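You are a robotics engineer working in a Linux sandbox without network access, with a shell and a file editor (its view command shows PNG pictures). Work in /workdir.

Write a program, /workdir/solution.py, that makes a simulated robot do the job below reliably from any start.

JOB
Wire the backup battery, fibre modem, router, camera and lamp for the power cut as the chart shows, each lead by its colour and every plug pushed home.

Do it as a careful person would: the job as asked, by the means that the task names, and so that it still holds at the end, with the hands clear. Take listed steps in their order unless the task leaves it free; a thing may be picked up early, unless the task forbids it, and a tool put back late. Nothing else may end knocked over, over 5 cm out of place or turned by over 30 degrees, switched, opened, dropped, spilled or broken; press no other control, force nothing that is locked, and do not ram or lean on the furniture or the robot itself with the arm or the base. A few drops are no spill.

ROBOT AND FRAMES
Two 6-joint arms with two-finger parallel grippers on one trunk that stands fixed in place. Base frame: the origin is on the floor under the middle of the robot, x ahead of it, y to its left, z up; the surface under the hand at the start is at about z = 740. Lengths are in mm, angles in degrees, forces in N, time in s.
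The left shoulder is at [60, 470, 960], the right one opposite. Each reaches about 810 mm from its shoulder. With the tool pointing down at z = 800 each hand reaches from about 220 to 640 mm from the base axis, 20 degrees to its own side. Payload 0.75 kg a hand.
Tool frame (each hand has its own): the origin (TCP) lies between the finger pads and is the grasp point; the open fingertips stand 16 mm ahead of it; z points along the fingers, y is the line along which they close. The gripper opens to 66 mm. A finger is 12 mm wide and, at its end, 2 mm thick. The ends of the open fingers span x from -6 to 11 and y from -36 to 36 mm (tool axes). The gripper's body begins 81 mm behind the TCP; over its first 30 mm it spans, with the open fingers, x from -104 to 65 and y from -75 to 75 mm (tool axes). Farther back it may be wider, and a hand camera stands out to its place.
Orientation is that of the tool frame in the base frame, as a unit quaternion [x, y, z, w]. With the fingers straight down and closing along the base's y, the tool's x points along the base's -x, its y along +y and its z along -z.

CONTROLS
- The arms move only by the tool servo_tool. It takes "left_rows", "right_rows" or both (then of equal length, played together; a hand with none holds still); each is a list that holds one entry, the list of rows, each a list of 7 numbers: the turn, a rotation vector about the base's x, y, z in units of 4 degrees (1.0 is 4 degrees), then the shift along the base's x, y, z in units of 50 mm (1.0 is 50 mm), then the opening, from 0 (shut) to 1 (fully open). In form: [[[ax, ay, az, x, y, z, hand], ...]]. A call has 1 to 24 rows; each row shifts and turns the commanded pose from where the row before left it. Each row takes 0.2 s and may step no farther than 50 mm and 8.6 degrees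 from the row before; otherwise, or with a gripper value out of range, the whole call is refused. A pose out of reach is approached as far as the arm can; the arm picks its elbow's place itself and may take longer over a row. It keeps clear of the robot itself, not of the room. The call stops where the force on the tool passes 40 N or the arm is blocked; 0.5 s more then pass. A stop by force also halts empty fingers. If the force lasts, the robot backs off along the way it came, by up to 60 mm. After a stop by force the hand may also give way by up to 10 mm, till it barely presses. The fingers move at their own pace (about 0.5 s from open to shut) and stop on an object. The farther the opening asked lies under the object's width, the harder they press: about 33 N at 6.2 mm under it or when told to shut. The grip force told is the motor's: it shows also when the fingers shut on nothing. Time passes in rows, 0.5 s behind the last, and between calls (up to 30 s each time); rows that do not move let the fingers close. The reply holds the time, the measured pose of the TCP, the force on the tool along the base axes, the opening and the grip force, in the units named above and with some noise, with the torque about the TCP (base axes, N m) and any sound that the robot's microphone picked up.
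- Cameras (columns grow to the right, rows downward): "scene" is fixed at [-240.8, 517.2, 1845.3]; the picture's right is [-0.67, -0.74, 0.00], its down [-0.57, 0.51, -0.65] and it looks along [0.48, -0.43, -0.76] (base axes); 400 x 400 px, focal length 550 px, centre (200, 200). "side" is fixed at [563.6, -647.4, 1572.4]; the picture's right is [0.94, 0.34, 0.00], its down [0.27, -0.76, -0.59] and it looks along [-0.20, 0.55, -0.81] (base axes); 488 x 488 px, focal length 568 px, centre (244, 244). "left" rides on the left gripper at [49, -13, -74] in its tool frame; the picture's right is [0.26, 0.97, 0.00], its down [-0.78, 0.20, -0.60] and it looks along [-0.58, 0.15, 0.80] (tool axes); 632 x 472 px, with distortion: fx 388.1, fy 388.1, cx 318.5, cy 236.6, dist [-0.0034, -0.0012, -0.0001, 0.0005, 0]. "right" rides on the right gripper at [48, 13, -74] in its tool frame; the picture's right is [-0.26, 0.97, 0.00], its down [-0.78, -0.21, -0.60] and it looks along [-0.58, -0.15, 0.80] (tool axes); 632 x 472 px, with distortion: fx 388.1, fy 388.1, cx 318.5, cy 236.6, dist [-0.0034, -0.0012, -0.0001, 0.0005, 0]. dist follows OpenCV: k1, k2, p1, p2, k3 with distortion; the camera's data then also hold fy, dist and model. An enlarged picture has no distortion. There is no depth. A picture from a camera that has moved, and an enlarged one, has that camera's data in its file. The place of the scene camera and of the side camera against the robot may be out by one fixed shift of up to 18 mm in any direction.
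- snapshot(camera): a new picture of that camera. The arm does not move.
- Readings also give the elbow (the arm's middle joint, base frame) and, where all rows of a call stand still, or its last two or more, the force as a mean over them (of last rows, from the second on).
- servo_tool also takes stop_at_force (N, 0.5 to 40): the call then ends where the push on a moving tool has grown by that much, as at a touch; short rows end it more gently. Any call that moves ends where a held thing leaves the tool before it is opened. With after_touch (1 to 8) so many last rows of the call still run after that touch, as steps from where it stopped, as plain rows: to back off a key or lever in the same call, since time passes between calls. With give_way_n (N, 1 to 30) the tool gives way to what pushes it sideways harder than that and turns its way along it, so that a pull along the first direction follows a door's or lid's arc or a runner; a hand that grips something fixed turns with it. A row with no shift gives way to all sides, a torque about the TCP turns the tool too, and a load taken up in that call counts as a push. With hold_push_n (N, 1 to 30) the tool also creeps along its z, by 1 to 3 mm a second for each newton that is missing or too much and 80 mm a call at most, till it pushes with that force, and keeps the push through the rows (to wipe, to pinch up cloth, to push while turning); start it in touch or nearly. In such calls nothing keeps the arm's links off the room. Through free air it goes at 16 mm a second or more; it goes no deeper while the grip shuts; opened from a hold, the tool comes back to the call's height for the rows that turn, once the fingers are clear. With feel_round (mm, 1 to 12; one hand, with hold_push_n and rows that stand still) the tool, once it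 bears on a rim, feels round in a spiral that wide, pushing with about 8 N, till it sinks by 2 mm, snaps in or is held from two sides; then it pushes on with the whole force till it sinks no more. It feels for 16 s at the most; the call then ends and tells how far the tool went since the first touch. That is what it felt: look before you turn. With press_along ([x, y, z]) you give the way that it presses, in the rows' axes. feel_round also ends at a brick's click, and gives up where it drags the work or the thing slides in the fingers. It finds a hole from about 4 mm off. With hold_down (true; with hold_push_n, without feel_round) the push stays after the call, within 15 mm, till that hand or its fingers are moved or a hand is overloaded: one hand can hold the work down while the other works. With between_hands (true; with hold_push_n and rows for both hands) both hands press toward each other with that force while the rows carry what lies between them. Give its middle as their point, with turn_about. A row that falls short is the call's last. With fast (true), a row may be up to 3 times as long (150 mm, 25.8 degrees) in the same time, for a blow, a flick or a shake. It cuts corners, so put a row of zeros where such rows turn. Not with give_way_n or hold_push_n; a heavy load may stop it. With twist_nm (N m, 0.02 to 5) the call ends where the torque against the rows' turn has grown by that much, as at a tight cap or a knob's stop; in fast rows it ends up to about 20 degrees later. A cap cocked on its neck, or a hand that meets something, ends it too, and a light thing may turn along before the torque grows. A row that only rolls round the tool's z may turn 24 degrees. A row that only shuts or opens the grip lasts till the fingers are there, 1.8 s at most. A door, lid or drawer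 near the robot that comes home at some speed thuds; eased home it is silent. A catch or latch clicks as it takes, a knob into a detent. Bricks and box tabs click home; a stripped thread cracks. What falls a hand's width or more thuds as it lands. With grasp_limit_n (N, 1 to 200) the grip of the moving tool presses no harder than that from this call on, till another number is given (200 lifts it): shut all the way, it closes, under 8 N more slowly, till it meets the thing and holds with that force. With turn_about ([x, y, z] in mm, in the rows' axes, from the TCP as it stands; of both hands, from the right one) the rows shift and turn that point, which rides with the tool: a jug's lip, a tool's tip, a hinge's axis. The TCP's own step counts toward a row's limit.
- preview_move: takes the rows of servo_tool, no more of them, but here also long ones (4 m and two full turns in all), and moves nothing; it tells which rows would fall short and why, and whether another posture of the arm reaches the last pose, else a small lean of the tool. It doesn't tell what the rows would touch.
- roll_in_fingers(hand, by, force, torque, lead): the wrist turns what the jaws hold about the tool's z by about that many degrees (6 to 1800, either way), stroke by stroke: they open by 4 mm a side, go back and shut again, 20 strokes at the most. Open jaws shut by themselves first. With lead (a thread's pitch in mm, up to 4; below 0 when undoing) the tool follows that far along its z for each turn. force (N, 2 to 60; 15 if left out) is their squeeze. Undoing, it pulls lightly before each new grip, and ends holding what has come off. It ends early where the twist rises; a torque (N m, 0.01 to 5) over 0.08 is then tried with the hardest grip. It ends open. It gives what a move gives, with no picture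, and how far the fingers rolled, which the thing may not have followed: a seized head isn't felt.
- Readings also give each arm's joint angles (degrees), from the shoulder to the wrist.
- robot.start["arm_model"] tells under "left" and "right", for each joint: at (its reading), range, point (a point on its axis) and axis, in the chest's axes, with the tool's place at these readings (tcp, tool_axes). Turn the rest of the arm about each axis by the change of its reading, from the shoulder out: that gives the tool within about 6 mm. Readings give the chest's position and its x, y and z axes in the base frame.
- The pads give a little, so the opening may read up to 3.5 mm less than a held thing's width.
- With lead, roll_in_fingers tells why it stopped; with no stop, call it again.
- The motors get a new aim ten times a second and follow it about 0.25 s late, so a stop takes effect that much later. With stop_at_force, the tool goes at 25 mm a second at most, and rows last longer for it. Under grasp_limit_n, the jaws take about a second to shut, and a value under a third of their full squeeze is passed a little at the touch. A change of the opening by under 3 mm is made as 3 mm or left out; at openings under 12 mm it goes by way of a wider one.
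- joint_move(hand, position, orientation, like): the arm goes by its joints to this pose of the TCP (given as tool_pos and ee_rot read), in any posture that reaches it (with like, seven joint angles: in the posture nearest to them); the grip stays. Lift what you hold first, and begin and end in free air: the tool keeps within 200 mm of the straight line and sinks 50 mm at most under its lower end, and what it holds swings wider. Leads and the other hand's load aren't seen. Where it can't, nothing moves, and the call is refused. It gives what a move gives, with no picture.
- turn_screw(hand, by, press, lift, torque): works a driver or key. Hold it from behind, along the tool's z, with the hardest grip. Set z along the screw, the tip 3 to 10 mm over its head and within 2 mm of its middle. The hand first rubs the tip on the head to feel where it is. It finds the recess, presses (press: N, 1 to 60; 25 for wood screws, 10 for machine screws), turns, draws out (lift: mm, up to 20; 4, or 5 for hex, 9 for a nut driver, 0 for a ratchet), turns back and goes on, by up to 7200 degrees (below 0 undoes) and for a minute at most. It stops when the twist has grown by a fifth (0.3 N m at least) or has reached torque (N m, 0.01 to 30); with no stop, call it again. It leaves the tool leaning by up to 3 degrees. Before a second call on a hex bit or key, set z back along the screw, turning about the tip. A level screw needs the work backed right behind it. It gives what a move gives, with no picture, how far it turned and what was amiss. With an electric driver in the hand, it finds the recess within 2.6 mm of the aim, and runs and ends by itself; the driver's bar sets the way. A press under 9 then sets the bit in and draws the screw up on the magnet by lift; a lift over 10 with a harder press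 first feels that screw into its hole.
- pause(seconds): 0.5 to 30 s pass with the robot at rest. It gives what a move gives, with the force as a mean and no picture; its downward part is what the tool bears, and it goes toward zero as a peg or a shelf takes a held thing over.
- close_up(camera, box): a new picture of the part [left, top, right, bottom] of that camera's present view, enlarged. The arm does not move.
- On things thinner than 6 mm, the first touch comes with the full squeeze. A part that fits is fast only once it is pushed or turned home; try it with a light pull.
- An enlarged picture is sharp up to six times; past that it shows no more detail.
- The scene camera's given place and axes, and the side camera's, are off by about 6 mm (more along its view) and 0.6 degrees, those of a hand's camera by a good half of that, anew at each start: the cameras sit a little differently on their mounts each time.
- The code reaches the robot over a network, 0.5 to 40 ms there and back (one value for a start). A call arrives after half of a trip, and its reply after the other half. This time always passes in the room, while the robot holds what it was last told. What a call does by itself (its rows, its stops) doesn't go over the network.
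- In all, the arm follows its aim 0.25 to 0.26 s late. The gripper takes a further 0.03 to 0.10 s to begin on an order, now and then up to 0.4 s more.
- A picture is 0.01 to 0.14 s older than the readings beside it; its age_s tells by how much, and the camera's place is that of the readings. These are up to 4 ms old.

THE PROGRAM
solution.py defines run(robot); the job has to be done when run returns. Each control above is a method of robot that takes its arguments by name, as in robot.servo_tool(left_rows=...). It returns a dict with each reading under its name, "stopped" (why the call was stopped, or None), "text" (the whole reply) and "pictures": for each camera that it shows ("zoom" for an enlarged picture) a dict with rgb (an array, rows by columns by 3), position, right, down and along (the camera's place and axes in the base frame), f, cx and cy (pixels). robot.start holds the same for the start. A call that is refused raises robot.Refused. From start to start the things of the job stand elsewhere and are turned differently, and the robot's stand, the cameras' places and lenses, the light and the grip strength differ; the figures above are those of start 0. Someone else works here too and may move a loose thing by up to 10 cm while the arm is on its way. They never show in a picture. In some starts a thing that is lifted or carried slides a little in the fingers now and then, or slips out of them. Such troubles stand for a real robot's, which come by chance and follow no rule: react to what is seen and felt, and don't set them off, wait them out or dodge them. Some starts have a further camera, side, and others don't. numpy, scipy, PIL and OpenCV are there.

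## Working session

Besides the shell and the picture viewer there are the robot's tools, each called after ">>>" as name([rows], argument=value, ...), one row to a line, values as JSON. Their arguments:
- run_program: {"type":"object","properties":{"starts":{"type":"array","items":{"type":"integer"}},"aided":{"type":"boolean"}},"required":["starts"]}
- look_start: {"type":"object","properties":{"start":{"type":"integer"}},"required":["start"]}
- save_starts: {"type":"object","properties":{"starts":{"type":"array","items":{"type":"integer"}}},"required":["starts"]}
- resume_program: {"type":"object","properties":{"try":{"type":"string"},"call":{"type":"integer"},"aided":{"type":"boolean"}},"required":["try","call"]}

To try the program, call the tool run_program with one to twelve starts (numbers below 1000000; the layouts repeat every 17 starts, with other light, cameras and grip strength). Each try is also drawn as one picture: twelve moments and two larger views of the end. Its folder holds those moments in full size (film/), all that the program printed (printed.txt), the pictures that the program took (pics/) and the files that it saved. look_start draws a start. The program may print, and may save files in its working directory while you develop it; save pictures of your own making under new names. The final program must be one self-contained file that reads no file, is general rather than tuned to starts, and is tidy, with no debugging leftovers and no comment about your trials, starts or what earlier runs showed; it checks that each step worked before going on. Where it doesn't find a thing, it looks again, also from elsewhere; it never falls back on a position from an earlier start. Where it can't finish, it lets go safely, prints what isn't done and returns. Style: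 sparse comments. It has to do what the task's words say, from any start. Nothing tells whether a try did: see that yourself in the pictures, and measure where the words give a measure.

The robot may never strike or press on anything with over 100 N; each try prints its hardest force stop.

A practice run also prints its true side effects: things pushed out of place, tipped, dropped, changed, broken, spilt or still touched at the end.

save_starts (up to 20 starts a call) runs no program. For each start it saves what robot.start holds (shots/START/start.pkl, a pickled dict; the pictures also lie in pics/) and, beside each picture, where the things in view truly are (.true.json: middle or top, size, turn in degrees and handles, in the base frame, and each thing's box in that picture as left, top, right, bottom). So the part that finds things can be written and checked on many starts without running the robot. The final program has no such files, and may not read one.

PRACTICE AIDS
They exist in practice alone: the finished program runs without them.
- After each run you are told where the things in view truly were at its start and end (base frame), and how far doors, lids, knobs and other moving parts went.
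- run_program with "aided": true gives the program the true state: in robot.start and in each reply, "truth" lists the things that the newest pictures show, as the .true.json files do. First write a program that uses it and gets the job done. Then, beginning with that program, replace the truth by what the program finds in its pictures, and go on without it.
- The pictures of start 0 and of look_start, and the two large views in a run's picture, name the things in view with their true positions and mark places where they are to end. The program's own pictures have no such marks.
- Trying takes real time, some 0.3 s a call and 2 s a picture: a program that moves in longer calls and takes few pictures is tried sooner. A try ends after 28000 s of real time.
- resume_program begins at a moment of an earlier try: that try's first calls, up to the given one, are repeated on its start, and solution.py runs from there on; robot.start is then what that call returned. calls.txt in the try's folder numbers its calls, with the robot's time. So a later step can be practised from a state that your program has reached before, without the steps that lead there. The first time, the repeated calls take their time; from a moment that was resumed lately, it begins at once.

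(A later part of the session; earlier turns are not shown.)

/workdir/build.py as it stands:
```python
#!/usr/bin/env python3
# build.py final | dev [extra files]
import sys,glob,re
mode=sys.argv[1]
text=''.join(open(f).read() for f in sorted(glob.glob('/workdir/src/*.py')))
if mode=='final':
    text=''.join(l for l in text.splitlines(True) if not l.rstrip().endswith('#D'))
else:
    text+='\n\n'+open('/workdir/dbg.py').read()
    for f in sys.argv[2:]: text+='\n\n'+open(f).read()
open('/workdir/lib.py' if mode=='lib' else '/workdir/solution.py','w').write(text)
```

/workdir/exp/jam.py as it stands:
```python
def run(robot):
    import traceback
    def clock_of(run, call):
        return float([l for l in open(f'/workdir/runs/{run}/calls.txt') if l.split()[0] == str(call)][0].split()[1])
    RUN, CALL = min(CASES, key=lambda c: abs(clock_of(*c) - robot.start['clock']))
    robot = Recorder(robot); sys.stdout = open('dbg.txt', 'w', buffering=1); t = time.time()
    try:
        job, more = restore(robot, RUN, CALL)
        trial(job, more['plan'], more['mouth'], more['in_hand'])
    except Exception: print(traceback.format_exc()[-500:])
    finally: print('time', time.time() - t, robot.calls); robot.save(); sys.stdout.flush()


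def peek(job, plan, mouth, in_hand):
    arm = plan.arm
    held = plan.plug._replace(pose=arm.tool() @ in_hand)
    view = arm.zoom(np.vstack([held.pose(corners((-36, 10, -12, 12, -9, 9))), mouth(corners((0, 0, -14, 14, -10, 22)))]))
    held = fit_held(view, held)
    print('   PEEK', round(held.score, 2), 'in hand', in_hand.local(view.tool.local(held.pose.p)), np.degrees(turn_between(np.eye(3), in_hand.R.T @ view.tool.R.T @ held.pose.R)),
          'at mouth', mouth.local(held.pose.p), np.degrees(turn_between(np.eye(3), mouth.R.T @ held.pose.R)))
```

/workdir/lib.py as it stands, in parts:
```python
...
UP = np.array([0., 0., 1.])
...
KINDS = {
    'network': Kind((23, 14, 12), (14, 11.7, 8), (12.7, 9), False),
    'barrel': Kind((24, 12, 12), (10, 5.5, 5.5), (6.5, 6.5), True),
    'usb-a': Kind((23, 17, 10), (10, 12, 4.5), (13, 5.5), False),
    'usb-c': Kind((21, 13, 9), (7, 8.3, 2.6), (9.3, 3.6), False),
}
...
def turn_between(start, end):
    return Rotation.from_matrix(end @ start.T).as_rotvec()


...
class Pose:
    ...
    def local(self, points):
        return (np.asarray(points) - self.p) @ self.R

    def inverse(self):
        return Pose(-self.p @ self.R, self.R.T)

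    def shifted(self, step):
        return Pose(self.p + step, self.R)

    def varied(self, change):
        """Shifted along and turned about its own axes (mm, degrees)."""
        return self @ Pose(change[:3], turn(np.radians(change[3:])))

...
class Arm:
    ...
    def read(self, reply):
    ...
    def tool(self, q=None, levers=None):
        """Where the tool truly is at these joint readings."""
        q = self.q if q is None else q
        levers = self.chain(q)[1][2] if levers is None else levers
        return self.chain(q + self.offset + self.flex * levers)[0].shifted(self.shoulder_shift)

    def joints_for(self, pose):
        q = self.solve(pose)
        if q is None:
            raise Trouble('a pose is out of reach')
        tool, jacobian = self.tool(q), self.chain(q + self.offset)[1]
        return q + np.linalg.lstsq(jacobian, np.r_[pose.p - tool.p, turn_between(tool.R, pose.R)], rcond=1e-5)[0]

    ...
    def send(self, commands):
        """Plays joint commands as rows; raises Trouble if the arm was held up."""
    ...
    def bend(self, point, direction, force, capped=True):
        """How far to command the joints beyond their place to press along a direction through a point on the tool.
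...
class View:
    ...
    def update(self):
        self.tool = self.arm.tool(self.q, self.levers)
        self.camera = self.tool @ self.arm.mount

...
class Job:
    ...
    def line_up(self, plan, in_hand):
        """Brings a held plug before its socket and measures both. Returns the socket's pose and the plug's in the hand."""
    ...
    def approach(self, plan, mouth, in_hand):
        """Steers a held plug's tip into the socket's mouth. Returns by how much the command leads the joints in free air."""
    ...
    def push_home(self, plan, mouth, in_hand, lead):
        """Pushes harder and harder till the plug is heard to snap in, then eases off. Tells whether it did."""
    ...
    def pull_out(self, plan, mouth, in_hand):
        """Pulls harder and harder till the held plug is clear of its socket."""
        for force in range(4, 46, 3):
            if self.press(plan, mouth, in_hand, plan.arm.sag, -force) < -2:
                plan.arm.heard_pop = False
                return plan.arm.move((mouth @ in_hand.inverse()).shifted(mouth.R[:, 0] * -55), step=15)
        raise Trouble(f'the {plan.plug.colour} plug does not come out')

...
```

>>> resume_program(try="033_start62", call=238)

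```text
start 62: the program ran to its end; ended at 518 s after 95 calls; force stops 0; side effects: wj yellow lead a is still touched; picture: runs/034_start62/film.png
truly, at the start (base frame, mm): yellow lead middle [390.0, -30.0, 744.0]; yellow plug middle [392.0, 154.0, 746.0], turned -5.0 degrees; yellow plug middle [425.0, -210.0, 747.0], turned -160.0 degrees; white lead middle [403.0, -324.0, 743.0]; white plug middle [407.0, -122.0, 745.0], turned 1.0 degrees; white plug middle [396.0, -523.0, 744.0], turned 179.0 degrees; black lead middle [309.0, -91.0, 746.0]; black plug middle [345.0, 105.0, 746.0], turned -19.0 degrees; black plug middle [329.0, -291.0, 746.0], turned -168.0 degrees; green lead middle [305.0, -269.0, 743.0]; green plug middle [349.0, -47.0, 745.0], turned -14.0 degrees; green plug middle [267.0, -490.0, 744.0], turned 173.0 degrees; red lead middle [306.0, -36.0, 743.0]; red plug middle [261.0, 209.0, 746.0], turned 11.0 degrees; red plug middle [362.0, -278.0, 746.0], turned -169.0 degrees; blue lead middle [293.0, -126.0, 744.0]
truly, at the end (base frame, mm): yellow lead middle [306.0, 133.0, 768.0]; yellow plug middle [358.0, 46.0, 798.0], turned -89.0 degrees; yellow plug middle [429.0, 198.0, 780.0], turned -90.0 degrees; white lead middle [396.0, -298.0, 743.0]; white plug middle [381.0, -97.0, 745.0], turned 7.0 degrees; white plug middle [397.0, -498.0, 744.0], turned 179.0 degrees; black lead middle [307.0, -91.0, 745.0]; black plug middle [331.0, 109.0, 746.0], turned -17.0 degrees; black plug middle [322.0, -293.0, 746.0], turned -170.0 degrees; green lead middle [304.0, -269.0, 743.0]; green plug middle [346.0, -46.0, 745.0], turned -13.0 degrees; green plug middle [267.0, -490.0, 744.0], turned 173.0 degrees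; red lead middle [306.0, -36.0, 743.0]; red plug middle [261.0, 209.0, 746.0], turned 10.0 degrees; red plug middle [362.0, -278.0, 746.0], turned -169.0 degrees; blue lead middle [294.0, -126.0, 744.0]
```

```bash
cd /workdir; grep -v "^   fit" runs/034_start62/dbg.txt | cut -c1-170; grep -A22 "CHECKPOINT 238" runs/033_start62/dbg.txt | cut -c1-170
```

```text
Socket(device='ROUTER', label='WAN', y=46, kind='network', colour='yellow') left (12, 25, 0, 0.7, 0, 6)
   settled 0.5748259234642097 [-1.26  0.33  0.47] [ 0.29 -0.07  0.02]
   push 1.5 [ 1.16 -1.03 -0.52] [ 0.33  0.28 -0.07] [-8.9  8.   3.9] 12.9
   push 3 [ 1.27 -1.13 -0.62] [ 0.33  0.28 -0.07] [-5.   0.5  4.4] 12.9
   push 5 [ 1.37 -1.24 -0.63] [ 0.29  0.3  -0.1 ] [-7.9 -1.7  4.6] 12.9
   push 7 [ 1.36 -1.24 -0.73] [ 0.3   0.31 -0.1 ] [-12.5   2.6   5.5] 12.9
   push 9 [ 1.45 -1.42 -0.81] [ 0.26  0.3  -0.18] [-16.    2.4   3.4] 12.9
   push 12 [ 1.67 -1.34 -0.57] [0.2  0.22 0.01] [-15.9  -3.    4.9] 12.9
   push 0 [ 1.48 -0.88 -0.11] [0.2  0.3  0.13] [-6.9  7.5  5.1] 12.9
RESULT 0.15 0 0 False
   PEEK 1.0 in hand [-0.19 -0.13  0.23] [-0.62 -0.49 -0.39] at mouth [-12.7   -1.05   0.19] [-0.43 -0.19 -0.26]
   push -4 [ -9.19 -10.66  -0.43] [-0.17  0.5  -1.09] [ 2.8 -4.5  1.2] 12.9
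   held 0.97 [-0.03 -0.23  0.05] [ 1.02 -0.29 -0.78]
   socket [ 0.   -0.03  0.07] 12.9
   settled 0.3758341589707446 [-1.7  -0.05 -0.37] [ 0.22 -0.03 -0.54]
   push 1.5 [ 1.91 -0.83  0.85] [ 0.21  0.27 -0.16] [-9.5  8.1  2.6] 12.9
   push 3 [ 2.98 -0.9   0.73] [-0.04  0.14  0.13] [-5.2 -1.   3.2] 12.9
   push 5 [ 3.32 -1.03  0.78] [0.01 0.04 0.15] [-13.6   8.6   1.3] 12.9
   push 7 [ 6.31 -0.56  0.65] [-0.09 -0.11 -0.11] [-9.1  1.8 -1.7] 12.9
   push 9 [ 7.06 -0.67  0.64] [ 0.18 -0.1  -0.3 ] [-18.    8.1   2.3] 12.9
   push 12 [ 7.16 -0.87  0.54] [ 0.27 -0.06 -0.5 ] [-21.5   8.    0.4] 12.9
   push 14 [ 8.51 -0.86  0.32] [ 0.03 -0.05 -0.37] [-23.4   8.7  -0.6] 12.9
   push 16 [ 8.66 -1.    0.24] [ 0.21 -0.08 -0.38] [-27.3   9.4   0.5] 12.9
   push 18 [ 8.68 -1.12  0.13] [ 0.22 -0.06 -0.4 ] [-26.4   5.7   0.9] 12.9
   push 20 [ 8.84 -1.23  0.11] [ 0.31 -0.03 -0.69] [-30.1   7.8  -0.7] 12.9
   push 22 [ 8.94 -1.33  0.1 ] [ 0.31 -0.04 -0.69] [-33.2  13.8  -0.1] 12.9
  NOTE 284 467.1 stopped in row 3 (left hand): the arm was blocked; the commanded pose is now the measured one ['stopped in row 3 (left hand): the arm was blocked; the co
the left arm was held up: stopped in row 3 (left hand): the arm was blocked; the commanded pose is now the measured one
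   push 0 [ 9.88 -0.27  0.94] [ 0.31  0.29 -0.11] [-6.4  9.2  3. ] 12.9
RESULT 0.15 0 0.4 False
   PEEK 1.0 in hand [-0.14 -0.05  0.54] [-1.47 -1.45 -0.07] at mouth [-4.25 -0.29  1.56] [-1.16 -1.16 -0.19]
   push -4 [ 9.8  -0.13  1.19] [-0.09  0.22  0.62] [ 5.2 -0.2  4.2] 12.9
   push -7 [ 9.69 -0.02  1.3 ] [-0.08  0.19  0.63] [7.4 1.1 2.6] 12.9
   push -10 [ 9.53 -0.25  1.43] [-0.08  0.14  0.61] [12.   1.3  3.5] 12.9
   push -13 [ 9.38 -0.23  1.45] [-0.19  0.09  0.46] [17.5 -3.1  3.2] 12.9
   push -16 [ 9.29 -0.04  1.66] [-0.18  0.1   0.47] [17.7  3.2  3.1] 12.9
   push -19 [9.08 0.01 1.67] [-0.19  0.1   0.61] [16.1  6.4  3.9] 12.9
   push -22 [-56.98 -36.81 -11.84] [ 0.06  3.47 -4.14] [ 0.5 -1.1  2.2] 12.9
   held 0.99 [-0.    0.14  0.91] [ 0.12 -3.16  0.93]
   socket [ 0.    0.3  -0.12] 12.9
   settled 0.20170182359696362 [-1.62  0.16 -0.13] [ 0.26 -0.02 -0.02]
   push 1.5 [ 1.08 -1.15  0.26] [ 0.33  0.39 -0.35] [-9.3  8.   3.8] 12.9
   push 3 [ 1.39 -1.37  0.44] [ 0.42  0.39 -0.43] [-11.6   9.    1.9] 12.9
   push 5 [ 3.31 -1.12  0.32] [ 0.12  0.31 -0.37] [-6.8 -0.5  2.3] 12.9
   push 7 [ 5.43 -0.95  0.41] [ 0.13  0.3  -0.48] [-12.3   5.4   0. ] 12.9
   push 9 [ 6.65 -1.04  0.12] [ 0.15  0.29 -0.49] [-18.6   8.3   2.8] 12.9
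   push 12 [ 7.28 -0.92  0.2 ] [ 0.15  0.33 -0.39] [-21.    6.5   2.2] 12.9
   push 14 [ 7.48 -0.99  0.09] [ 0.13  0.31 -0.36] [-19.5   1.    2.7] 12.9
   push 16 [ 8.7  -1.09  0.2 ] [ 0.13  0.11 -0.51] [-22.    4.2   1.6] 12.9
   push 18 [ 8.82 -1.2   0.09] [ 0.16  0.12 -0.5 ] [-29.1   7.8   2.2] 12.9
   push 20 [ 8.88 -1.27 -0.04] [ 0.25  0.18 -0.57] [-28.3   6.6   3.5] 12.9
   push 22 [ 8.89 -1.31 -0.1 ] [ 0.32  0.26 -0.69] [-27.4   4.8   5.3] 12.9
   push 24 [ 9.01 -1.48 -0.06] [ 0.35  0.21 -0.81] [-31.   10.6   4.3] 12.9
  NOTE 320 504.7 None ['heard: snap']
   push 26 [13.11 -1.88  0.04] [ 0.05 -0.12 -1.36] [-32.7  14.1   0.4] 12.9
   push 0 [12.53 -0.93  0.52] [ 0.24  0.11 -0.61] [-7.2 10.   5. ] 12.9
RESULT 0 0 0 True
   PEEK 0.99 in hand [-0.21 -0.02  0.92] [-1.01 -2.96 -0.21] at mouth [-1.68 -0.8   1.47] [-0.78 -2.84 -0.83]
   push -4 [12.44 -0.67  0.62] [-0.05  0.11 -0.07] [ 7.8 -4.1  4.5] 12.9
   push -7 [12.34 -0.52  0.84] [-0.07  0.07  0.05] [ 7.9 -0.6  2.4] 12.9
   push -10 [12.28 -0.5   0.87] [-0.14  0.04  0.03] [14.3 -2.7  5.1] 12.9
   push -13 [12.15 -0.34  1.08] [-0.1   0.03  0.02] [12.7  3.9  1.9] 12.9
   push -16 [11.96 -0.04  1.32] [-0.08  0.08  0.04] [19.7  0.2  2.2] 12.9
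   push -19 [11.89  0.04  1.45] [-0.16  0.05  0.13] [19.2  3.4  2.7] 12.9
   push -22 [11.66  0.21  1.41] [-0.26  0.08  0.48] [23.7 -2.5  3.1] 12.9
  NOTE 330 515.2 None ['heard: pop']
   push -25 [-36.98 -20.76 -12.79] [ 0.74  3.65 -1.91] [ 0.3 -1.8  1.2] 12.9
   held 0.97 [0.17 0.06 2.19] [ -0.03 -10.38  -0.08]
Traceback (most recent call last):
  File "solution.py", line 1885, in run
    trial(job, more['plan'], more['mouth'], more['in_hand'])
    ~~~~~^^^^^^^^^^^^^^^^^^^^^^^^^^^^^^^^^^^^^^^^^^^^^^^^^^^
  File "solution.py", line 1928, in trial
    mouth, in_hand = job.line_up(plan, in_hand)
                     ~~~~~~~~~~~^^^^^^^^^^^^^^^
  File "solution.py", line 1559, in line_up
    raise Trouble(f'the {held.colour} plug has slipped')
<run_path>.Trouble: the yellow plug has slipped

time 156.27022290229797 333
CHECKPOINT 238
   settled 0.993976159041853 [-1.43  0.63 -0.77] [ 0.46 -0.03  0.15]
   settled 0.13698613570682594 [-1.88  0.11 -0.08] [ 0.28 -0.15  0.03]
   push 1.5 [ 2.07 -0.74 -0.39] [0.05 0.11 0.04] [-4.8  0.3  3.9] 12.9
   push 3 [ 2.35 -0.75 -0.45] [ 0.14  0.17 -0.23] [-9.1  5.9  4.4] 12.9
   push 5 [ 2.47 -0.86 -0.56] [ 0.04  0.26 -0.15] [-11.3   4.8   5.3] 12.9
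   push 7 [ 2.54 -0.83 -0.6 ] [ 0.02  0.33 -0.15] [-13.8   4.4   4.4] 12.9
   push 9 [ 2.56 -0.95 -0.61] [ 0.02  0.33 -0.15] [-15.    2.8   5.3] 12.9
   push 12 [ 2.76 -0.8  -0.51] [ 0.07  0.32 -0.24] [-18.4   2.4   4.3] 12.9
   push 14 [ 2.77 -0.81 -0.63] [ 0.08  0.33 -0.24] [-20.3   2.4   5.1] 12.9
   push 16 [ 7.38 -0.57 -0.45] [-0.16 -0.19 -0.43] [-21.8   3.3   1.2] 12.9
   push 18 [ 7.61 -0.73 -0.58] [ 0.02 -0.09 -0.65] [-29.9   9.4   2.6] 12.9
   push 20 [ 7.81 -0.84 -0.59] [ 0.01 -0.06 -0.66] [-30.7  10.2   1.9] 12.9
   push 22 [ 7.83 -1.15 -0.55] [ 0.05  0.03 -0.77] [-31.3  10.1   2.9] 12.9
   push 24 [ 7.93 -1.36 -0.54] [ 0.12  0.01 -0.94] [-30.5   8.7   2.4] 12.9
  NOTE 270 453.8 stopped in row 3 (left hand): the force on the tool passed its limit at 40 N (the readings are from after the stop); the commanded pose is now the measur
the left arm was held up: stopped in row 3 (left hand): the force on the tool passed its limit at 40 N (the readings are from after the stop); the commanded pose is now t
   push 0 [ 7.73 -0.59  0.32] [ 0.1   0.07 -0.46] [-6.8  8.9  2.8] 12.9
   push -4 [ 7.66 -0.35  0.46] [-0.16  0.01  0.13] [ 7.9 -3.   2.1] 12.9
   push -7 [ 7.54 -0.21  0.67] [-0.2  -0.01  0.25] [5.7 4.4 0.7] 12.9
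   push -10 [ 7.45 -0.12  0.76] [-0.19 -0.01  0.26] [11.3  2.3  2.5] 12.9
   push -13 [-11.18 -10.75  -1.64] [-0.21  1.3  -0.71] [ 3.7 -0.7  2.6] 12.9
   fit 278 v1 yellow network 0.96 [-0.22 -0.15  0.44 -0.99 -3.77 -0.16] 2
```

```bash
cd /workdir; cat > t53.py <<'EOF'
import re,sys,glob,numpy as np,collections
vec=lambda s:[np.array([float(x) for x in v.split()]) for v in re.findall(r'\[(.*?)\]',s)]
for f in sorted(sum((glob.glob(f'runs/{a}_start*/dbg.txt') for a in sys.argv[1:]),[])):
    L=open(f).read().split('\n'); plan=None; out=[]
    for i,l in enumerate(L):
        if l.startswith('PLAN'): plan=l; n=0
        if l.startswith('   held'):
            j=i+1; s=''; last=0; F=0
            while j<len(L) and not L[j].startswith(('   held','PLAN','   gap','TROUBLE')):
                if 'NOTE' in L[j]:
                    s+=('S' if 'snap' in L[j] else '')+('b' if 'blocked' in L[j] else '')+('f' if 'passed its limit' in L[j] else '')
                m=re.match(r'   push (\d+\.?\d*) ',L[j])
                if m and float(m[1])>0:
                    if float(m[1])>last+3: s+='!'
                    else: last=float(m[1]); F=np.linalg.norm(vec(L[j])[2]); d=vec(L[j])[0][0]
                if m and float(m[1])==0: break
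                j+=1
            dev=re.search(r"device='(\w+)', label='([\w ]+)'",plan); side=re.search(r'(left|right) \(',plan)[1][0]
            if last>=18: out.append(f"{dev[1][0]}{dev[2].replace(' ','')}{side}:{last:.0f}/{F:.0f}{s}")
    print(f[14:16],' '.join(out))
EOF
python3 t53.py 031 033
```

```text
48 C5Vr:18/22S BUSBAr:22/27S RWANl:22/29S FLANl:22/22S BUSBBr:22/30S B9Vr:22/37Sb F9Vl:22/27S R12Vl:18/20S CLANr:18/23S RLANl:24/30S
49 FLANl:18/22S RWANl:20/24S F9Vl:20/27S B9Vr:18/27S B12Vr:18/27S CLANr:18/21S
50 B12Vr:18/24S R12Vl:22/27S FLANl:18/20S B9Vr:18/27S F9Vl:24/27S BUSBAr:26/37b BUSBAr:28/38b BUSBAr:22/35b BUSBBr:18/23S L5Vr:24/21S CLANr:18/23S FLANl:18/25S BUSBAr:24/33S
51 FLANl:22/25S RWANl:24/32S B12Vr:20/25S R12Vl:18/24S BUSBBr:20/23S CLANr:22/26S B9Vr:20/22f B9Vr:26/27S F9Vl:30/33S
52 FLANl:18/29S RWANl:18/22S BUSBAr:18/22S R12Vl:18/25S L5Vr:22/23S BUSBBr:28/36Sb BUSBBr:26/36f BUSBBr:24/33f BUSBBr:24/30f BUSBBr:26/37f
53 BUSBAr:24/29S RWANl:24/30S CLANr:20/22S B9Vr:20/37Sb
54 FLANl:20/23S RWANl:18/27S L5Vr:18/19S BUSBBr:26/31S BUSBAr:18/23S B9Vr:24/31S F9Vl:24/25S
55 R12Vl:18/25S RWANl:22/31S FLANl:20/20S C5Vr:18/24S BUSBAr:20/24S CLANr:24/36S! F9Vl:18/26S L5Vr:32/27 BUSBBr:18/25S
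56 RWANl:24/36f RWANl:30/35f FLANl:32/38!! FLANl:30/36f FLANl:26/30S RWANl:26/35S BUSBBr:18/29S B12Vl:22/31S R12Vl:24/36!f R12Vl:30/39f R12Vl:28/30f B9Vl:18/16S F9Vl:26/31S RLANl:28/38S
57 F9Vl:22/24S
58 FLANl:18/24S B9Vr:22/31f B9Vr:24/30f B9Vr:24/29f B9Vr:20/36b B9Vr:20/37Sb BUSBAr:24/36b BUSBAr:26/35 BUSBAr:24/36 BUSBAr:26/39 C5Vr:22/25S BUSBAr:22/26S CLANr:20/27S
59 FLANl:20/26S R12Vl:20/25S F9Vl:22/26S BUSBBr:18/21S RLANl:24/39S
60 FLANl:20/23S RWANl:26/36b RWANl:20/28S R12Vl:18/28S BUSBAr:22/23S F9Vl:22/26S RLANl:18/28S
61 BUSBAr:22/29S FLANl:18/26S BUSBBr:20/22S B9Vr:24/22S F9Vl:24/29S CLANr:22/24S BUSBBr:20/30S BUSBBr:18/26S
62 FLANl:24/31S RWANl:24/32f RWANl:26/39 RWANl:26/38 RWANl:26/34f RWANl:28/37f RWANl:28/34f RWANl:22/36 FLANl:22/24S BUSBAr:20/19S BUSBBr:28/33S L5Vr:20/18S B12Vr:20/24S RLANr:26/32f RLANr:20/20S CLANr:20/22S
63 RWANl:20/23S FLANl:24/28S BUSBAr:18/37b B9Vl:18/37Sb F9Vl:22/31S CLANr:18/23S
64 FLANl:20/29S RWANl:24/32Sf B12Vr:18/25S R12Vr:18/35Sb L5Vr:20/16S CLANr:20/20S B9Vr:18/26S F9Vl:22/28S
65 RWANl:18/27S FLANl:18/16S BUSBBr:26/28S B9Vr:20/31S CLANr:18/19S B12Vr:20/28S
```

```bash
cd /workdir; cat > exp/v2.py <<'EOF'
CASES = [('033_start62', 238), ('033_start58', 264), ('033_start60', 204), ('033_start56', 391), ('033_start63', 454), ('033_start58', 620), ('033_start61', 256), ('033_start57', 209)]
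VAR = dict(up=0., wig=0., aim=(0, 0), start=12)


def press(self, plan, mouth, in_hand, lead, force, capped=True):
    arm, axis = plan.arm, mouth.R[:, 0]
    tip = in_hand([KINDS[plan.socket.kind].tip[0], 0, 0])
    ahead = mouth.local(arm.tool()(in_hand.p))[0] + np.sign(force)
    way = axis + UP * VAR['up'] * (force > 0)
    plug = mouth.shifted(axis * ahead)
    extra = lead + arm.bend(tip, way, force, capped)
    command = arm.joints_for(plug @ in_hand.inverse()) + extra
    rocks = []
    if VAR['wig'] and force >= VAR['start'] and capped:
        rocks = [arm.joints_for(plug.varied(np.r_[0, 0, 0, 0, VAR['wig'] * np.array(w)]) @ in_hand.inverse()) + extra for w in ((1, 0), (1, 1), (0, 1), (-1, 0), (-1, -1), (0, -1))]
    arm.send([(arm.command + command) / 2, *rocks, command, command] if capped else [command, arm.command])
    print('   push', force, mouth.local(arm.tool()(tip)), np.degrees(turn_between(mouth.R, (arm.tool() @ in_hand).R)), arm.force, arm.width)
    return mouth.local(arm.tool()(tip))[0]


Job.press = press


def trial(job, plan, mouth, in_hand):
    arm = plan.arm
    print(plan.socket, arm.side, tuple(plan.hold))
    for var in eval(open('/workdir/exp/variants.txt').read()):
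        VAR.update(var)
        m = mouth.shifted(mouth.R @ [0, VAR['aim'][0] * arm.sign, VAR['aim'][1]])
        lead = job.approach(plan, m, in_hand)
        ok = job.push_home(plan, m, in_hand, lead)
        print('RESULT', VAR, ok)
        peek(job, plan, m, in_hand)
        job.pull_out(plan, m, in_hand)
        mouth, in_hand = job.line_up(plan, in_hand)
        mouth = mouth.shifted(mouth.R @ [0, 0, .15])
EOF
echo "[dict(wig=1,aim=(.3,.4)),dict(wig=0),dict(wig=2),dict(wig=0),dict(wig=1)]" > exp/variants.txt; ./build.py dev exp/jam.py exp/v2.py
```

```text
(no output)
```

>>> resume_program(try="033_start62", call=238)

```text
start 62: the program ran to its end; ended at 531 s after 100 calls; force stops 0; side effects: wj yellow lead a is still touched; picture: runs/035_start62/film.png
truly, at the start (base frame, mm): yellow lead middle [390.0, -30.0, 744.0]; yellow plug middle [392.0, 154.0, 746.0], turned -5.0 degrees; yellow plug middle [425.0, -210.0, 747.0], turned -160.0 degrees; white lead middle [403.0, -324.0, 743.0]; white plug middle [407.0, -122.0, 745.0], turned 1.0 degrees; white plug middle [396.0, -523.0, 744.0], turned 179.0 degrees; black lead middle [309.0, -91.0, 746.0]; black plug middle [345.0, 105.0, 746.0], turned -19.0 degrees; black plug middle [329.0, -291.0, 746.0], turned -168.0 degrees; green lead middle [305.0, -269.0, 743.0]; green plug middle [349.0, -47.0, 745.0], turned -14.0 degrees; green plug middle [267.0, -490.0, 744.0], turned 173.0 degrees; red lead middle [306.0, -36.0, 743.0]; red plug middle [261.0, 209.0, 746.0], turned 11.0 degrees; red plug middle [362.0, -278.0, 746.0], turned -169.0 degrees; blue lead middle [293.0, -126.0, 744.0]
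truly, at the end (base frame, mm): yellow lead middle [304.0, 132.0, 769.0]; yellow plug middle [354.0, 44.0, 798.0], turned -89.0 degrees; yellow plug middle [429.0, 198.0, 780.0], turned -90.0 degrees; white lead middle [396.0, -298.0, 743.0]; white plug middle [381.0, -97.0, 745.0], turned 7.0 degrees; white plug middle [397.0, -498.0, 744.0], turned 179.0 degrees; black lead middle [307.0, -91.0, 745.0]; black plug middle [331.0, 109.0, 746.0], turned -17.0 degrees; black plug middle [322.0, -293.0, 746.0], turned -170.0 degrees; green lead middle [304.0, -269.0, 743.0]; green plug middle [346.0, -46.0, 745.0], turned -13.0 degrees; green plug middle [267.0, -490.0, 744.0], turned 173.0 degrees; red lead middle [306.0, -36.0, 743.0]; red plug middle [261.0, 209.0, 746.0], turned 10.0 degrees; red plug middle [362.0, -278.0, 746.0], turned -169.0 degrees; blue lead middle [294.0, -126.0, 744.0]
```

```bash
cd /workdir; grep -v "^   fit\|push -" runs/035_start62/dbg.txt | cut -c1-150
```

```text
Socket(device='ROUTER', label='WAN', y=46, kind='network', colour='yellow') left (12, 25, 0, 0.7, 0, 6)
   settled 0.23109467074674636 [-2.25  0.2  -0.12] [0.25 0.06 0.22]
   push 1.5 [ 2.03 -0.81  0.63] [ 0.36  0.21 -0.2 ] [-9.2  7.9  4.4] 12.9
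   push 3 [ 2.8  -0.77  0.41] [ 0.29  0.26 -0.27] [-7.7  2.   5.3] 12.9
   push 5 [ 3.08 -0.8   0.32] [ 0.25  0.25 -0.19] [-11.1   4.4   5.5] 12.9
   push 7 [ 6.49 -0.75  0.4 ] [-0.19 -0.07 -0.18] [-11.9   2.9   1. ] 12.9
   push 9 [ 6.83 -0.96  0.28] [ 0.   -0.02 -0.5 ] [-18.3   9.    3.4] 12.9
   push 12 [ 9.26 -1.   -0.05] [ 0.39 -0.42 -0.92] [-19.7   6.5   3.6] 12.9
  NOTE 256 441.1 None ['heard: snap']
   push 14 [13.29 -1.65 -0.26] [ 0.19 -0.34 -0.81] [-17.1  -2.9   2. ] 12.9
   push 0 [12.99 -0.81  0.39] [ 0.09  0.14 -0.47] [-9.  10.4  3.6] 12.9
RESULT {'up': 0.0, 'wig': 1, 'aim': (0.3, 0.4), 'start': 12} True
   PEEK 1.0 in hand [-0.19 -0.1   0.51] [-1.02 -1.71 -0.2 ] at mouth [-1.2  -0.8   0.94] [-0.94 -1.56 -0.67]
  NOTE 265 450.4 None ['heard: pop']
   held 0.97 [-0.13 -0.19  0.68] [ 0.83 -2.51 -0.38]
   socket [-0.    0.02 -0.04] 12.9
   settled 0.47531528491278907 [-0.95  0.46 -0.11] [ 0.12  0.15 -0.33]
   push 1.5 [ 1.79 -0.75  0.48] [ 0.    0.15 -0.32] [-8.5  7.1  1.6] 12.9
   push 3 [ 2.01 -0.7   0.36] [-0.03  0.16 -0.23] [-9.9  7.6  2.7] 12.9
   push 5 [ 2.31 -0.79  0.28] [-0.03  0.15 -0.23] [-10.3   4.9   1.3] 12.9
   push 7 [ 3.4  -0.9   0.29] [ 0.03  0.12 -0.43] [-14.4   5.9   2.1] 12.9
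   push 9 [ 6.68 -0.93  0.07] [-0.22 -0.04 -0.46] [-12.3   0.8  -0.5] 12.9
   push 12 [ 7.35 -1.01  0.05] [-0.07 -0.02 -0.42] [-19.9   6.    0.5] 12.9
   push 14 [ 8.28 -1.24 -0.02] [ 0.23 -0.08 -0.5 ] [-24.6   8.2   1.2] 12.9
   push 16 [ 8.38 -1.28 -0.27] [ 0.3  -0.01 -0.6 ] [-26.    5.5   2.9] 12.9
   push 18 [ 8.49 -1.39 -0.27] [ 0.31 -0.   -0.62] [-28.4   7.3   3.1] 12.9
   push 20 [ 8.68 -1.43 -0.26] [ 0.34 -0.01 -0.72] [-29.1  10.8   2.8] 12.9
   push 22 [ 8.96 -1.42 -0.57] [ 0.42 -0.02 -0.82] [-27.6   6.1   2.9] 12.9
   push 24 [ 9.28 -1.71 -0.56] [ 0.55 -0.02 -1.25] [-33.1  12.4   2.2] 12.9
  NOTE 292 478.7 stopped in row 3 (left hand): the arm was blocked; the commanded pose is now the measured one ['heard: snap', 'stopped in row 3 (left
the left arm was held up: stopped in row 3 (left hand): the arm was blocked; the commanded pose is now the measured one
   push 0 [12.63 -0.88  0.46] [ 0.14 -0.05 -0.39] [-8.4 12.   3.8] 12.9
RESULT {'up': 0.0, 'wig': 0, 'aim': (0.3, 0.4), 'start': 12} True
   PEEK 1.0 in hand [-0.19 -0.    0.65] [-1.17 -2.14 -0.07] at mouth [-1.56 -0.79  1.1 ] [-1.03 -2.18 -0.47]
  NOTE 302 489.1 None ['heard: pop']
   held 0.98 [-0.19 -0.04  1.32] [ 0.55 -4.28  0.16]
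   socket [-0.    0.26 -0.04] 12.9
   settled 0.3117714133348842 [-1.54  0.19  0.25] [-0.01  0.19 -0.19]
   push 1.5 [ 0.74 -1.39 -0.31] [ 0.16  0.45 -0.35] [-6.2  3.4  3.9] 12.9
   push 3 [ 0.96 -1.45 -0.15] [ 0.15  0.33 -0.25] [-5.3  1.8  4.4] 12.9
   push 5 [ 1.26 -1.26 -0.26] [ 0.16  0.33 -0.23] [-9.7  4.2  3. ] 12.9
   push 7 [ 1.38 -1.34 -0.43] [ 0.11  0.27 -0.15] [-10.8  -1.2   7.4] 12.9
   push 9 [ 1.38 -1.49 -0.42] [ 0.12  0.22 -0.25] [-12.2  -1.2   5.2] 12.9
   push 12 [ 7.52 -1.18 -0.11] [-0.29 -0.99 -1.29] [-14.7   3.6  -3.2] 12.9
   push 14 [ 8.91 -1.52 -0.48] [-0.03 -0.33 -1.34] [-23.6   7.5   1.7] 12.9
   push 16 [10.56 -1.73 -0.43] [ 0.03 -0.47 -1.28] [-24.7   7.    0.4] 12.9
  NOTE 325 517.8 None ['heard: snap']
   push 18 [13.5  -1.65 -0.15] [ 0.08 -0.81 -1.33] [-25.7   6.6   0.4] 12.9
   push 0 [12.9  -1.08  0.53] [ 0.04 -0.08 -0.38] [-6.8  7.9  3.3] 12.9
RESULT {'up': 0.0, 'wig': 2, 'aim': (0.3, 0.4), 'start': 12} True
   PEEK 0.99 in hand [-0.79 -0.03  0.99] [-0.99 -2.88 -0.16] at mouth [-1.9  -1.01  1.49] [-0.96 -2.96 -0.54]
  NOTE 334 527.1 None ['heard: pop']
   held 1.0 [-0.7  -0.02  1.37] [ 0.47 -4.37  0.04]
Traceback (most recent call last):
  File "solution.py", line 1885, in run
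    trial(job, more['plan'], more['mouth'], more['in_hand'])
    ~~~~~^^^^^^^^^^^^^^^^^^^^^^^^^^^^^^^^^^^^^^^^^^^^^^^^^^^
  File "solution.py", line 1933, in trial
    mouth, in_hand = job.line_up(plan, in_hand)
                     ~~~~~~~~~~~^^^^^^^^^^^^^^^
  File "solution.py", line 1559, in line_up
    raise Trouble(f'the {held.colour} plug has slipped')
<run_path>.Trouble: the yellow plug has slipped

time 166.3045403957367 338
```

```bash
cd /workdir; echo "[dict(wig=1,aim=(.2,.3),start=7),dict(wig=0),dict(wig=.6),dict(wig=1.5)]" > exp/variants.txt
```

```text
(no output)
```

>>> resume_program(try="033_start58", call=264)

```text
start 58: the program ran to its end; ended at 587 s after 113 calls; force stops 2, the hardest at 40 N; side effects: wj red lead a is still touched; picture: runs/036_start58/film.png
truly, at the start (base frame, mm): yellow lead middle [419.0, 41.0, 743.0]; yellow plug middle [415.0, 225.0, 746.0], turned 1.0 degrees; yellow plug middle [422.0, -144.0, 746.0], turned -179.0 degrees; white lead middle [334.0, -65.0, 745.0]; white plug middle [383.0, 131.0, 745.0], turned -16.0 degrees; white plug middle [285.0, -258.0, 744.0], turned 167.0 degrees; black lead middle [347.0, 25.0, 745.0]; black plug middle [333.0, 227.0, 746.0], turned 4.0 degrees; black plug middle [361.0, -178.0, 746.0], turned -176.0 degrees; green lead middle [335.0, -205.0, 743.0]; green plug middle [312.0, 16.0, 745.0], turned -6.0 degrees; green plug middle [327.0, -423.0, 744.0], turned 165.0 degrees; red lead middle [377.0, -74.0, 743.0]; red plug middle [322.0, 167.0, 746.0], turned 8.0 degrees; red plug middle [427.0, -318.0, 746.0], turned -167.0 degrees; blue lead middle [266.0, -74.0, 743.0]
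truly, at the end (base frame, mm): yellow lead middle [385.0, 229.0, 766.0]; yellow plug middle [479.0, 298.0, 780.0], turned -90.0 degrees; yellow plug middle [479.0, 161.0, 780.0], turned -90.0 degrees; white lead middle [331.0, -72.0, 744.0]; white plug middle [381.0, 123.0, 745.0], turned -16.0 degrees; white plug middle [285.0, -267.0, 744.0], turned 169.0 degrees; black lead middle [342.0, 25.0, 744.0]; black plug middle [337.0, 228.0, 746.0], turned 4.0 degrees; black plug middle [362.0, -177.0, 746.0], turned -171.0 degrees; green lead middle [335.0, -205.0, 743.0]; green plug middle [311.0, 17.0, 745.0], turned -3.0 degrees; green plug middle [327.0, -424.0, 744.0], turned 164.0 degrees; red lead middle [297.0, -30.0, 763.0]; red plug middle [400.0, 4.0, 799.0], turned -89.0 degrees; red plug middle [287.0, 143.0, 746.0], turned -9.0 degrees; blue lead middle [264.0, -74.0, 743.0]
```

```bash
cd /workdir; grep -v "^   fit\|push -" runs/036_start58/dbg.txt | cut -c1-130
```

```text
Socket(device='BACKUP', label='9V', y=69, kind='barrel', colour='red') right (12, 25, -10, 0.7, 0, 6)
   settled 0.5761342212909055 [-1.51  0.16 -0.55] [-0.05  0.14  0.08]
   push 1.5 [ 2.41  0.68 -0.24] [-0.23  0.27  0.28] [-2.8  1.1  4.6] 10.3
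   push 3 [ 2.68  0.58 -0.54] [-0.18  0.24  0.31] [-8.4 -3.5  4. ] 10.3
   push 5 [ 2.8   0.2  -0.45] [-0.21  0.26  0.22] [-10.7  -5.6   3.6] 10.3
   push 7 [ 4.43  0.29 -1.  ] [-0.47 -0.    0.14] [-9.  -0.9  3.5] 10.3
   push 9 [ 5.18 -0.04 -2.49] [-0.43 -0.1   0.35] [-15.6  -4.3  -0.3] 10.5
   push 12 [ 5.61 -0.24 -2.9 ] [-0.49  0.13  0.24] [-16.5  -0.3   1.5] 10.5
   push 14 [ 5.91 -0.45 -3.47] [-0.67  0.12  0.3 ] [-19.7  -3.4   0.9] 10.8
   push 16 [ 6.23 -0.47 -3.41] [-0.62  0.17  0.23] [-26.3  -9.2  -0.7] 10.8
   push 18 [ 6.85 -0.1  -3.56] [-0.62  0.03  0.53] [-19.4   3.5  -0.2] 10.5
   push 20 [ 7.72  0.04 -3.53] [-0.67  0.03  0.3 ] [-19.3   2.8   2.6] 10.8
   push 22 [ 9.15  0.11 -3.26] [-0.82 -0.19  0.93] [-23.1  -1.7   0. ] 10.8
  NOTE 287 483.1 stopped in row 4 (right hand): the force on the tool passed its limit at 40 N (the readings are from after the st
the right arm was held up: stopped in row 4 (right hand): the force on the tool passed its limit at 40 N (the readings are from af
   push 0 [ 8.74  0.6  -2.8 ] [-0.09  0.27 -0.16] [ 0.7  1.8 -0.2] 10.8
RESULT {'up': 0.0, 'wig': 1, 'aim': (0.2, 0.3), 'start': 7} False
   PEEK 0.97 in hand [-2.64  0.1   2.66] [ -0.4  -10.78   1.13] at mouth [-3.89  0.74 -0.08] [ -0.51 -10.51   0.97]
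   held 0.91 [-2.82 -0.3   0.85] [-0.17 -3.49 -0.68]
   socket [-0.   -0.26 -0.32] 10.5
   settled 0.7117461474124445 [-1.23  0.09  0.71] [-0.29  0.41  0.23]
   push 1.5 [ 2.33  0.03 -1.01] [-0.38  0.45 -0.16] [-3.3  0.1  2.9] 10.5
   push 3 [ 2.75  0.05 -1.16] [-0.48  0.3   0.09] [-3.5  2.   2.9] 10.5
   push 5 [ 3.33  0.1  -1.76] [-0.51  0.07  0.23] [-5.9  1.2  3.2] 10.5
   push 7 [ 3.52 -0.   -1.75] [-0.51  0.06  0.23] [-13.7  -7.1   2.1] 10.5
   push 9 [ 3.62 -0.07 -1.68] [-0.61  0.14  0.5 ] [-19.8 -11.2   1.2] 10.5
   push 12 [ 4.93 -0.11 -1.66] [-0.41  0.02  0.34] [-12.9   1.6   1.3] 10.5
   push 14 [ 5.19 -0.35 -1.77] [-0.68  0.07  0.51] [-25.1  -9.1   1.8] 10.5
   push 16 [ 5.79 -0.32 -1.77] [-0.76  0.09  0.41] [-14.7   5.4   3.3] 10.5
   push 18 [ 5.99 -0.41 -1.78] [-0.74  0.08  0.41] [-25.1  -7.2   3.3] 10.5
   push 20 [ 6.18 -0.24 -1.77] [-0.71  0.06  0.48] [-22.7  -2.7   2.8] 10.5
   push 22 [ 6.36 -0.03 -1.75] [-0.67  0.    0.61] [-21.1   0.2   2.7] 10.5
   push 24 [ 6.45 -0.03 -1.75] [-0.66 -0.    0.61] [-33.8 -17.1   1.2] 10.5
  NOTE 321 518.1 stopped in row 3 (right hand): the arm was blocked; the commanded pose is now the measured one ['heard: snap', 's
the right arm was held up: stopped in row 3 (right hand): the arm was blocked; the commanded pose is now the measured one
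   push 0 [10.69  0.16  0.71] [-0.23 -0.07  0.33] [-7.5 -9.9  1.1] 10.5
RESULT {'up': 0.0, 'wig': 0, 'aim': (0.2, 0.3), 'start': 7} True
   PEEK 1.0 in hand [-0.3   0.28 -0.  ] [-0.01  0.3   1.26] at mouth [0.39 0.39 0.69] [-0.24  0.23  1.59]
  NOTE 331 528.3 None ['heard: pop']
   held 0.9 [0.27 0.1  0.  ] [-0.16 -1.07  0.07]
   socket [ 0.   -0.09  0.08] 10.5
   settled 1.167610215101768 [-1.8  -0.86 -0.79] [-0.19  0.25  0.15]
   settled 0.32586797206370127 [-1.16 -0.32 -0.03] [ 0.54 -0.04 -0.05]
   push 1.5 [ 1.73 -0.77 -0.72] [0.02 0.2  0.28] [-8.7 -9.1  0.6] 10.5
   push 3 [ 1.96 -0.68 -0.82] [-0.12  0.24  0.25] [-11.6 -10.3   1.1] 10.5
   push 5 [ 2.72 -0.35 -1.02] [0.03 0.16 0.39] [-2.7  5.9  1.5] 10.8
   push 7 [ 4.47 -0.28 -2.15] [-0.21 -0.03  0.47] [-8.6  0.   1. ] 10.5
   push 9 [ 4.6  -0.42 -2.13] [ 0.1   0.15 -0.08] [-13.1  -1.7   0.8] 10.5
   push 12 [ 5.17 -0.53 -2.34] [ 0.1  -0.02 -0.15] [-17.7  -3.    0.2] 10.5
   push 14 [ 5.42 -0.58 -2.34] [-0.16  0.26 -0.08] [-25.   -9.1   1.3] 10.5
   push 16 [ 5.91 -0.66 -3.05] [-0.21  0.19  0.23] [-22.9  -4.7   1.3] 10.5
   push 18 [ 6.41 -0.46 -3.23] [-0.39  0.22  0.3 ] [-14.5   9.4   2.9] 10.5
   push 20 [ 6.45 -0.26 -2.99] [-0.5   0.08  0.4 ] [-22.9  -2.7   2.5] 10.5
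   push 22 [ 7.17 -0.13 -2.99] [-0.53  0.03  0.79] [-16.6   7.2   1.7] 10.8
   push 24 [ 7.8  -0.14 -3.02] [-0.55 -0.11  0.77] [-25.4  -4.7  -0.7] 10.8
  NOTE 366 575.8 stopped in row 4 (right hand): the force on the tool passed its limit at 40 N (the readings are from after the st
the right arm was held up: stopped in row 4 (right hand): the force on the tool passed its limit at 40 N (the readings are from af
   push 0 [ 7.54  0.16 -2.4 ] [-0.41  0.3   0.3 ] [3.5 7.1 1.4] 10.8
RESULT {'up': 0.0, 'wig': 0.6, 'aim': (0.2, 0.3), 'start': 7} False
   PEEK 1.0 in hand [-0.78  0.09  2.23] [ -0.34 -10.48   0.92] at mouth [-3.23  0.21 -0.12] [ -0.72 -10.17   1.26]
   held 1.0 [-0.79  0.08  2.5 ] [ -0.29 -11.27   0.75]
Traceback (most recent call last):
  File "solution.py", line 1885, in run
    trial(job, more['plan'], more['mouth'], more['in_hand'])
    ~~~~~^^^^^^^^^^^^^^^^^^^^^^^^^^^^^^^^^^^^^^^^^^^^^^^^^^^
  File "solution.py", line 1933, in trial
    mouth, in_hand = job.line_up(plan, in_hand)
                     ~~~~~~~~~~~^^^^^^^^^^^^^^^
  File "solution.py", line 1559, in line_up
    raise Trouble(f'the {held.colour} plug has slipped')
<run_path>.Trouble: the red plug has slipped

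time 206.56411814689636 377
```

```bash
cd /workdir; cat > exp/v2.py <<'EOF'
CASES = [('033_start62', 238), ('033_start58', 264), ('033_start60', 204), ('033_start56', 391), ('033_start63', 454), ('033_start58', 620), ('033_start61', 256), ('033_start57', 209)]
VAR = dict(up=0., wig=0., pit=0, aim=(.2, .3), start=7, fb=0, rise=0, keep=1)


def press(self, plan, mouth, in_hand, lead, force, capped=True):
    arm, axis = plan.arm, mouth.R[:, 0]
    tip = in_hand([KINDS[plan.socket.kind].tip[0], 0, 0])
    ahead = mouth.local(arm.tool()(in_hand.p))[0] + np.sign(force)
    way = axis + UP * VAR['up'] * (force > 0)
    z = mouth.local(arm.tool()(tip))[2]
    VAR['rise'] = VAR['rise'] + VAR['fb'] * (np.clip(z, -.3, .5) - z) if force > 2 else 0
    plug = mouth.shifted(axis * ahead + UP * VAR['rise'])
    rocking = VAR['wig'] and force >= VAR['start'] and capped
    extra = (lead if not rocking else arm.sag + VAR['keep'] * (lead - arm.sag)) + arm.bend(tip, way, force, capped)
    command = arm.joints_for(plug @ in_hand.inverse()) + extra
    rocks = []
    if rocking:
        rocks = [arm.joints_for(plug.varied(np.r_[0, 0, 0, 0, np.array(w) * [VAR['pit'], VAR['wig']]]) @ in_hand.inverse()) + extra for w in ((1, 0), (1, 1), (0, 1), (-1, 0), (-1, -1), (0, -1))]
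    arm.send([(arm.command + command) / 2, *rocks, command, command] if capped else [command, arm.command])
    print('   push', force, mouth.local(arm.tool()(tip)), np.degrees(turn_between(mouth.R, (arm.tool() @ in_hand).R)), arm.force, arm.width, round(VAR['rise'], 1))
    return mouth.local(arm.tool()(tip))[0]


Job.press = press


def trial(job, plan, mouth, in_hand):
    arm = plan.arm
    print(plan.socket, arm.side, tuple(plan.hold))
    for var in eval(open('/workdir/exp/variants.txt').read()):
        VAR.update(var)
        m = mouth.shifted(mouth.R @ [0, VAR['aim'][0] * arm.sign, VAR['aim'][1]])
        lead = job.approach(plan, m, in_hand)
        print('lead', np.degrees(lead), np.degrees(arm.sag))
        ok = job.push_home(plan, m, in_hand, lead)
        print('RESULT', VAR, ok)
        peek(job, plan, m, in_hand)
        job.pull_out(plan, m, in_hand)
        mouth, in_hand = job.line_up(plan, in_hand)
        mouth = mouth.shifted(mouth.R @ [0, 0, .15])
EOF
echo "[dict(wig=1,fb=1),dict(wig=1,fb=1,pit=1),dict(wig=1,fb=0,pit=0,keep=0),dict(wig=0,fb=1,keep=1)]" > exp/variants.txt; ./build.py dev exp/jam.py exp/v2.py
```

```text
(no output)
```

>>> resume_program(try="033_start58", call=264)

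```text
start 58: the program ran to its end; ended at 496 s after 34 calls; force stops 1, the hardest at 40 N; side effects: wj red lead a is still touched; picture: runs/037_start58/film.png
truly, at the start (base frame, mm): yellow lead middle [419.0, 41.0, 743.0]; yellow plug middle [415.0, 225.0, 746.0], turned 1.0 degrees; yellow plug middle [422.0, -144.0, 746.0], turned -179.0 degrees; white lead middle [334.0, -65.0, 745.0]; white plug middle [383.0, 131.0, 745.0], turned -16.0 degrees; white plug middle [285.0, -258.0, 744.0], turned 167.0 degrees; black lead middle [347.0, 25.0, 745.0]; black plug middle [333.0, 227.0, 746.0], turned 4.0 degrees; black plug middle [361.0, -178.0, 746.0], turned -176.0 degrees; green lead middle [335.0, -205.0, 743.0]; green plug middle [312.0, 16.0, 745.0], turned -6.0 degrees; green plug middle [327.0, -423.0, 744.0], turned 165.0 degrees; red lead middle [377.0, -74.0, 743.0]; red plug middle [322.0, 167.0, 746.0], turned 8.0 degrees; red plug middle [427.0, -318.0, 746.0], turned -167.0 degrees; blue lead middle [266.0, -74.0, 743.0]
truly, at the end (base frame, mm): yellow lead middle [385.0, 229.0, 766.0]; yellow plug middle [479.0, 298.0, 780.0], turned -90.0 degrees; yellow plug middle [479.0, 161.0, 780.0], turned -90.0 degrees; white lead middle [331.0, -72.0, 744.0]; white plug middle [381.0, 123.0, 745.0], turned -16.0 degrees; white plug middle [285.0, -267.0, 744.0], turned 169.0 degrees; black lead middle [342.0, 25.0, 744.0]; black plug middle [337.0, 228.0, 746.0], turned 4.0 degrees; black plug middle [362.0, -177.0, 746.0], turned -171.0 degrees; green lead middle [335.0, -205.0, 743.0]; green plug middle [311.0, 17.0, 745.0], turned -3.0 degrees; green plug middle [327.0, -424.0, 744.0], turned 164.0 degrees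; red lead middle [298.0, -30.0, 765.0]; red plug middle [398.0, 3.0, 798.0], turned -90.0 degrees; red plug middle [287.0, 143.0, 746.0], turned -9.0 degrees; blue lead middle [266.0, -74.0, 743.0]
```

```bash
cd /workdir; grep -v "^   fit\|push -" runs/037_start58/dbg.txt | cut -c1-130
```

```text
Socket(device='BACKUP', label='9V', y=69, kind='barrel', colour='red') right (12, 25, -10, 0.7, 0, 6)
   settled 0.11877238921886267 [-1.3   0.1   0.06] [ 0.08  0.3  -0.21]
lead [-0.35  1.32 -2.87  0.63  1.44 -0.98] [-0.13  0.6  -2.02  0.5   1.09 -0.63]
   push 1.5 [1.57 0.25 0.1 ] [-0.21  0.39  0.1 ] [ -9.6 -10.1   2.7] 10.5 0
   push 3 [ 2.02  0.45 -0.13] [-0.29  0.24  0.27] [-6.8 -2.3  4. ] 10.5 0.0
   push 5 [ 2.88  0.32 -0.15] [-0.31  0.03  0.4 ] [-5.3  1.8  3. ] 10.3 0.0
   push 7 [ 3.92  0.29 -0.77] [-0.23 -0.09 -0.19] [-7.   3.1  3.1] 10.3 0.0
   push 9 [ 4.68  0.06 -1.66] [-0.43 -0.14  0.  ] [-11.2   1.    1.2] 10.5 0.5
   push 12 [ 4.93 -0.5  -2.09] [-0.79  0.13  0.52] [-20.8  -9.   -0.9] 10.8 1.8
   push 14 [ 5.9  -0.74 -1.28] [-0.83  0.14  0.28] [-16.    2.8  -0.4] 10.8 3.6
   push 16 [ 6.32 -0.34 -1.55] [-0.63  0.05  0.32] [-21.3  -2.7  -0.5] 10.5 4.6
   push 18 [ 6.62 -0.26 -1.15] [-0.63  0.04  0.3 ] [-15.4   6.8  -0.7] 10.5 5.9
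   push 20 [ 7.34 -0.15  0.85] [-0.96  0.02  0.69] [-18.1   3.2  -1.7] 10.5 6.7
   push 22 [7.77 0.39 0.99] [-1.02 -0.09  1.07] [-25.9  -6.6  -0.4] 10.5 6.3
   push 24 [8.27 0.57 1.21] [-1.22 -0.08  1.08] [-26.6  -8.2  -1.4] 10.5 5.9
  NOTE 288 486.2 stopped in row 8 (right hand): the force on the tool passed its limit at 40 N (the readings are from after the st
the right arm was held up: stopped in row 8 (right hand): the force on the tool passed its limit at 40 N (the readings are from af
   push 0 [ 8.94  1.21 -0.72] [-0.49 -0.11  0.57] [2.6 6.6 4.2] 10.8 0
RESULT {'up': 0.0, 'wig': 1, 'pit': 0, 'aim': (0.2, 0.3), 'start': 7, 'fb': 1, 'rise': 0, 'keep': 1} False
   PEEK 1.0 in hand [-2.58 -0.16  1.03] [-0.35 -4.45 -0.74] at mouth [-3.64  0.94  0.28] [-0.81 -4.56 -0.15]
   held 1.0 [-2.34 -0.06  2.04] [ -0.42 -10.18  -0.06]
Traceback (most recent call last):
  File "solution.py", line 1885, in run
    trial(job, more['plan'], more['mouth'], more['in_hand'])
    ~~~~~^^^^^^^^^^^^^^^^^^^^^^^^^^^^^^^^^^^^^^^^^^^^^^^^^^^
  File "solution.py", line 1937, in trial
    mouth, in_hand = job.line_up(plan, in_hand)
                     ~~~~~~~~~~~^^^^^^^^^^^^^^^
  File "solution.py", line 1559, in line_up
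    raise Trouble(f'the {held.colour} plug has slipped')
<run_path>.Trouble: the red plug has slipped

time 77.50474190711975 298
```

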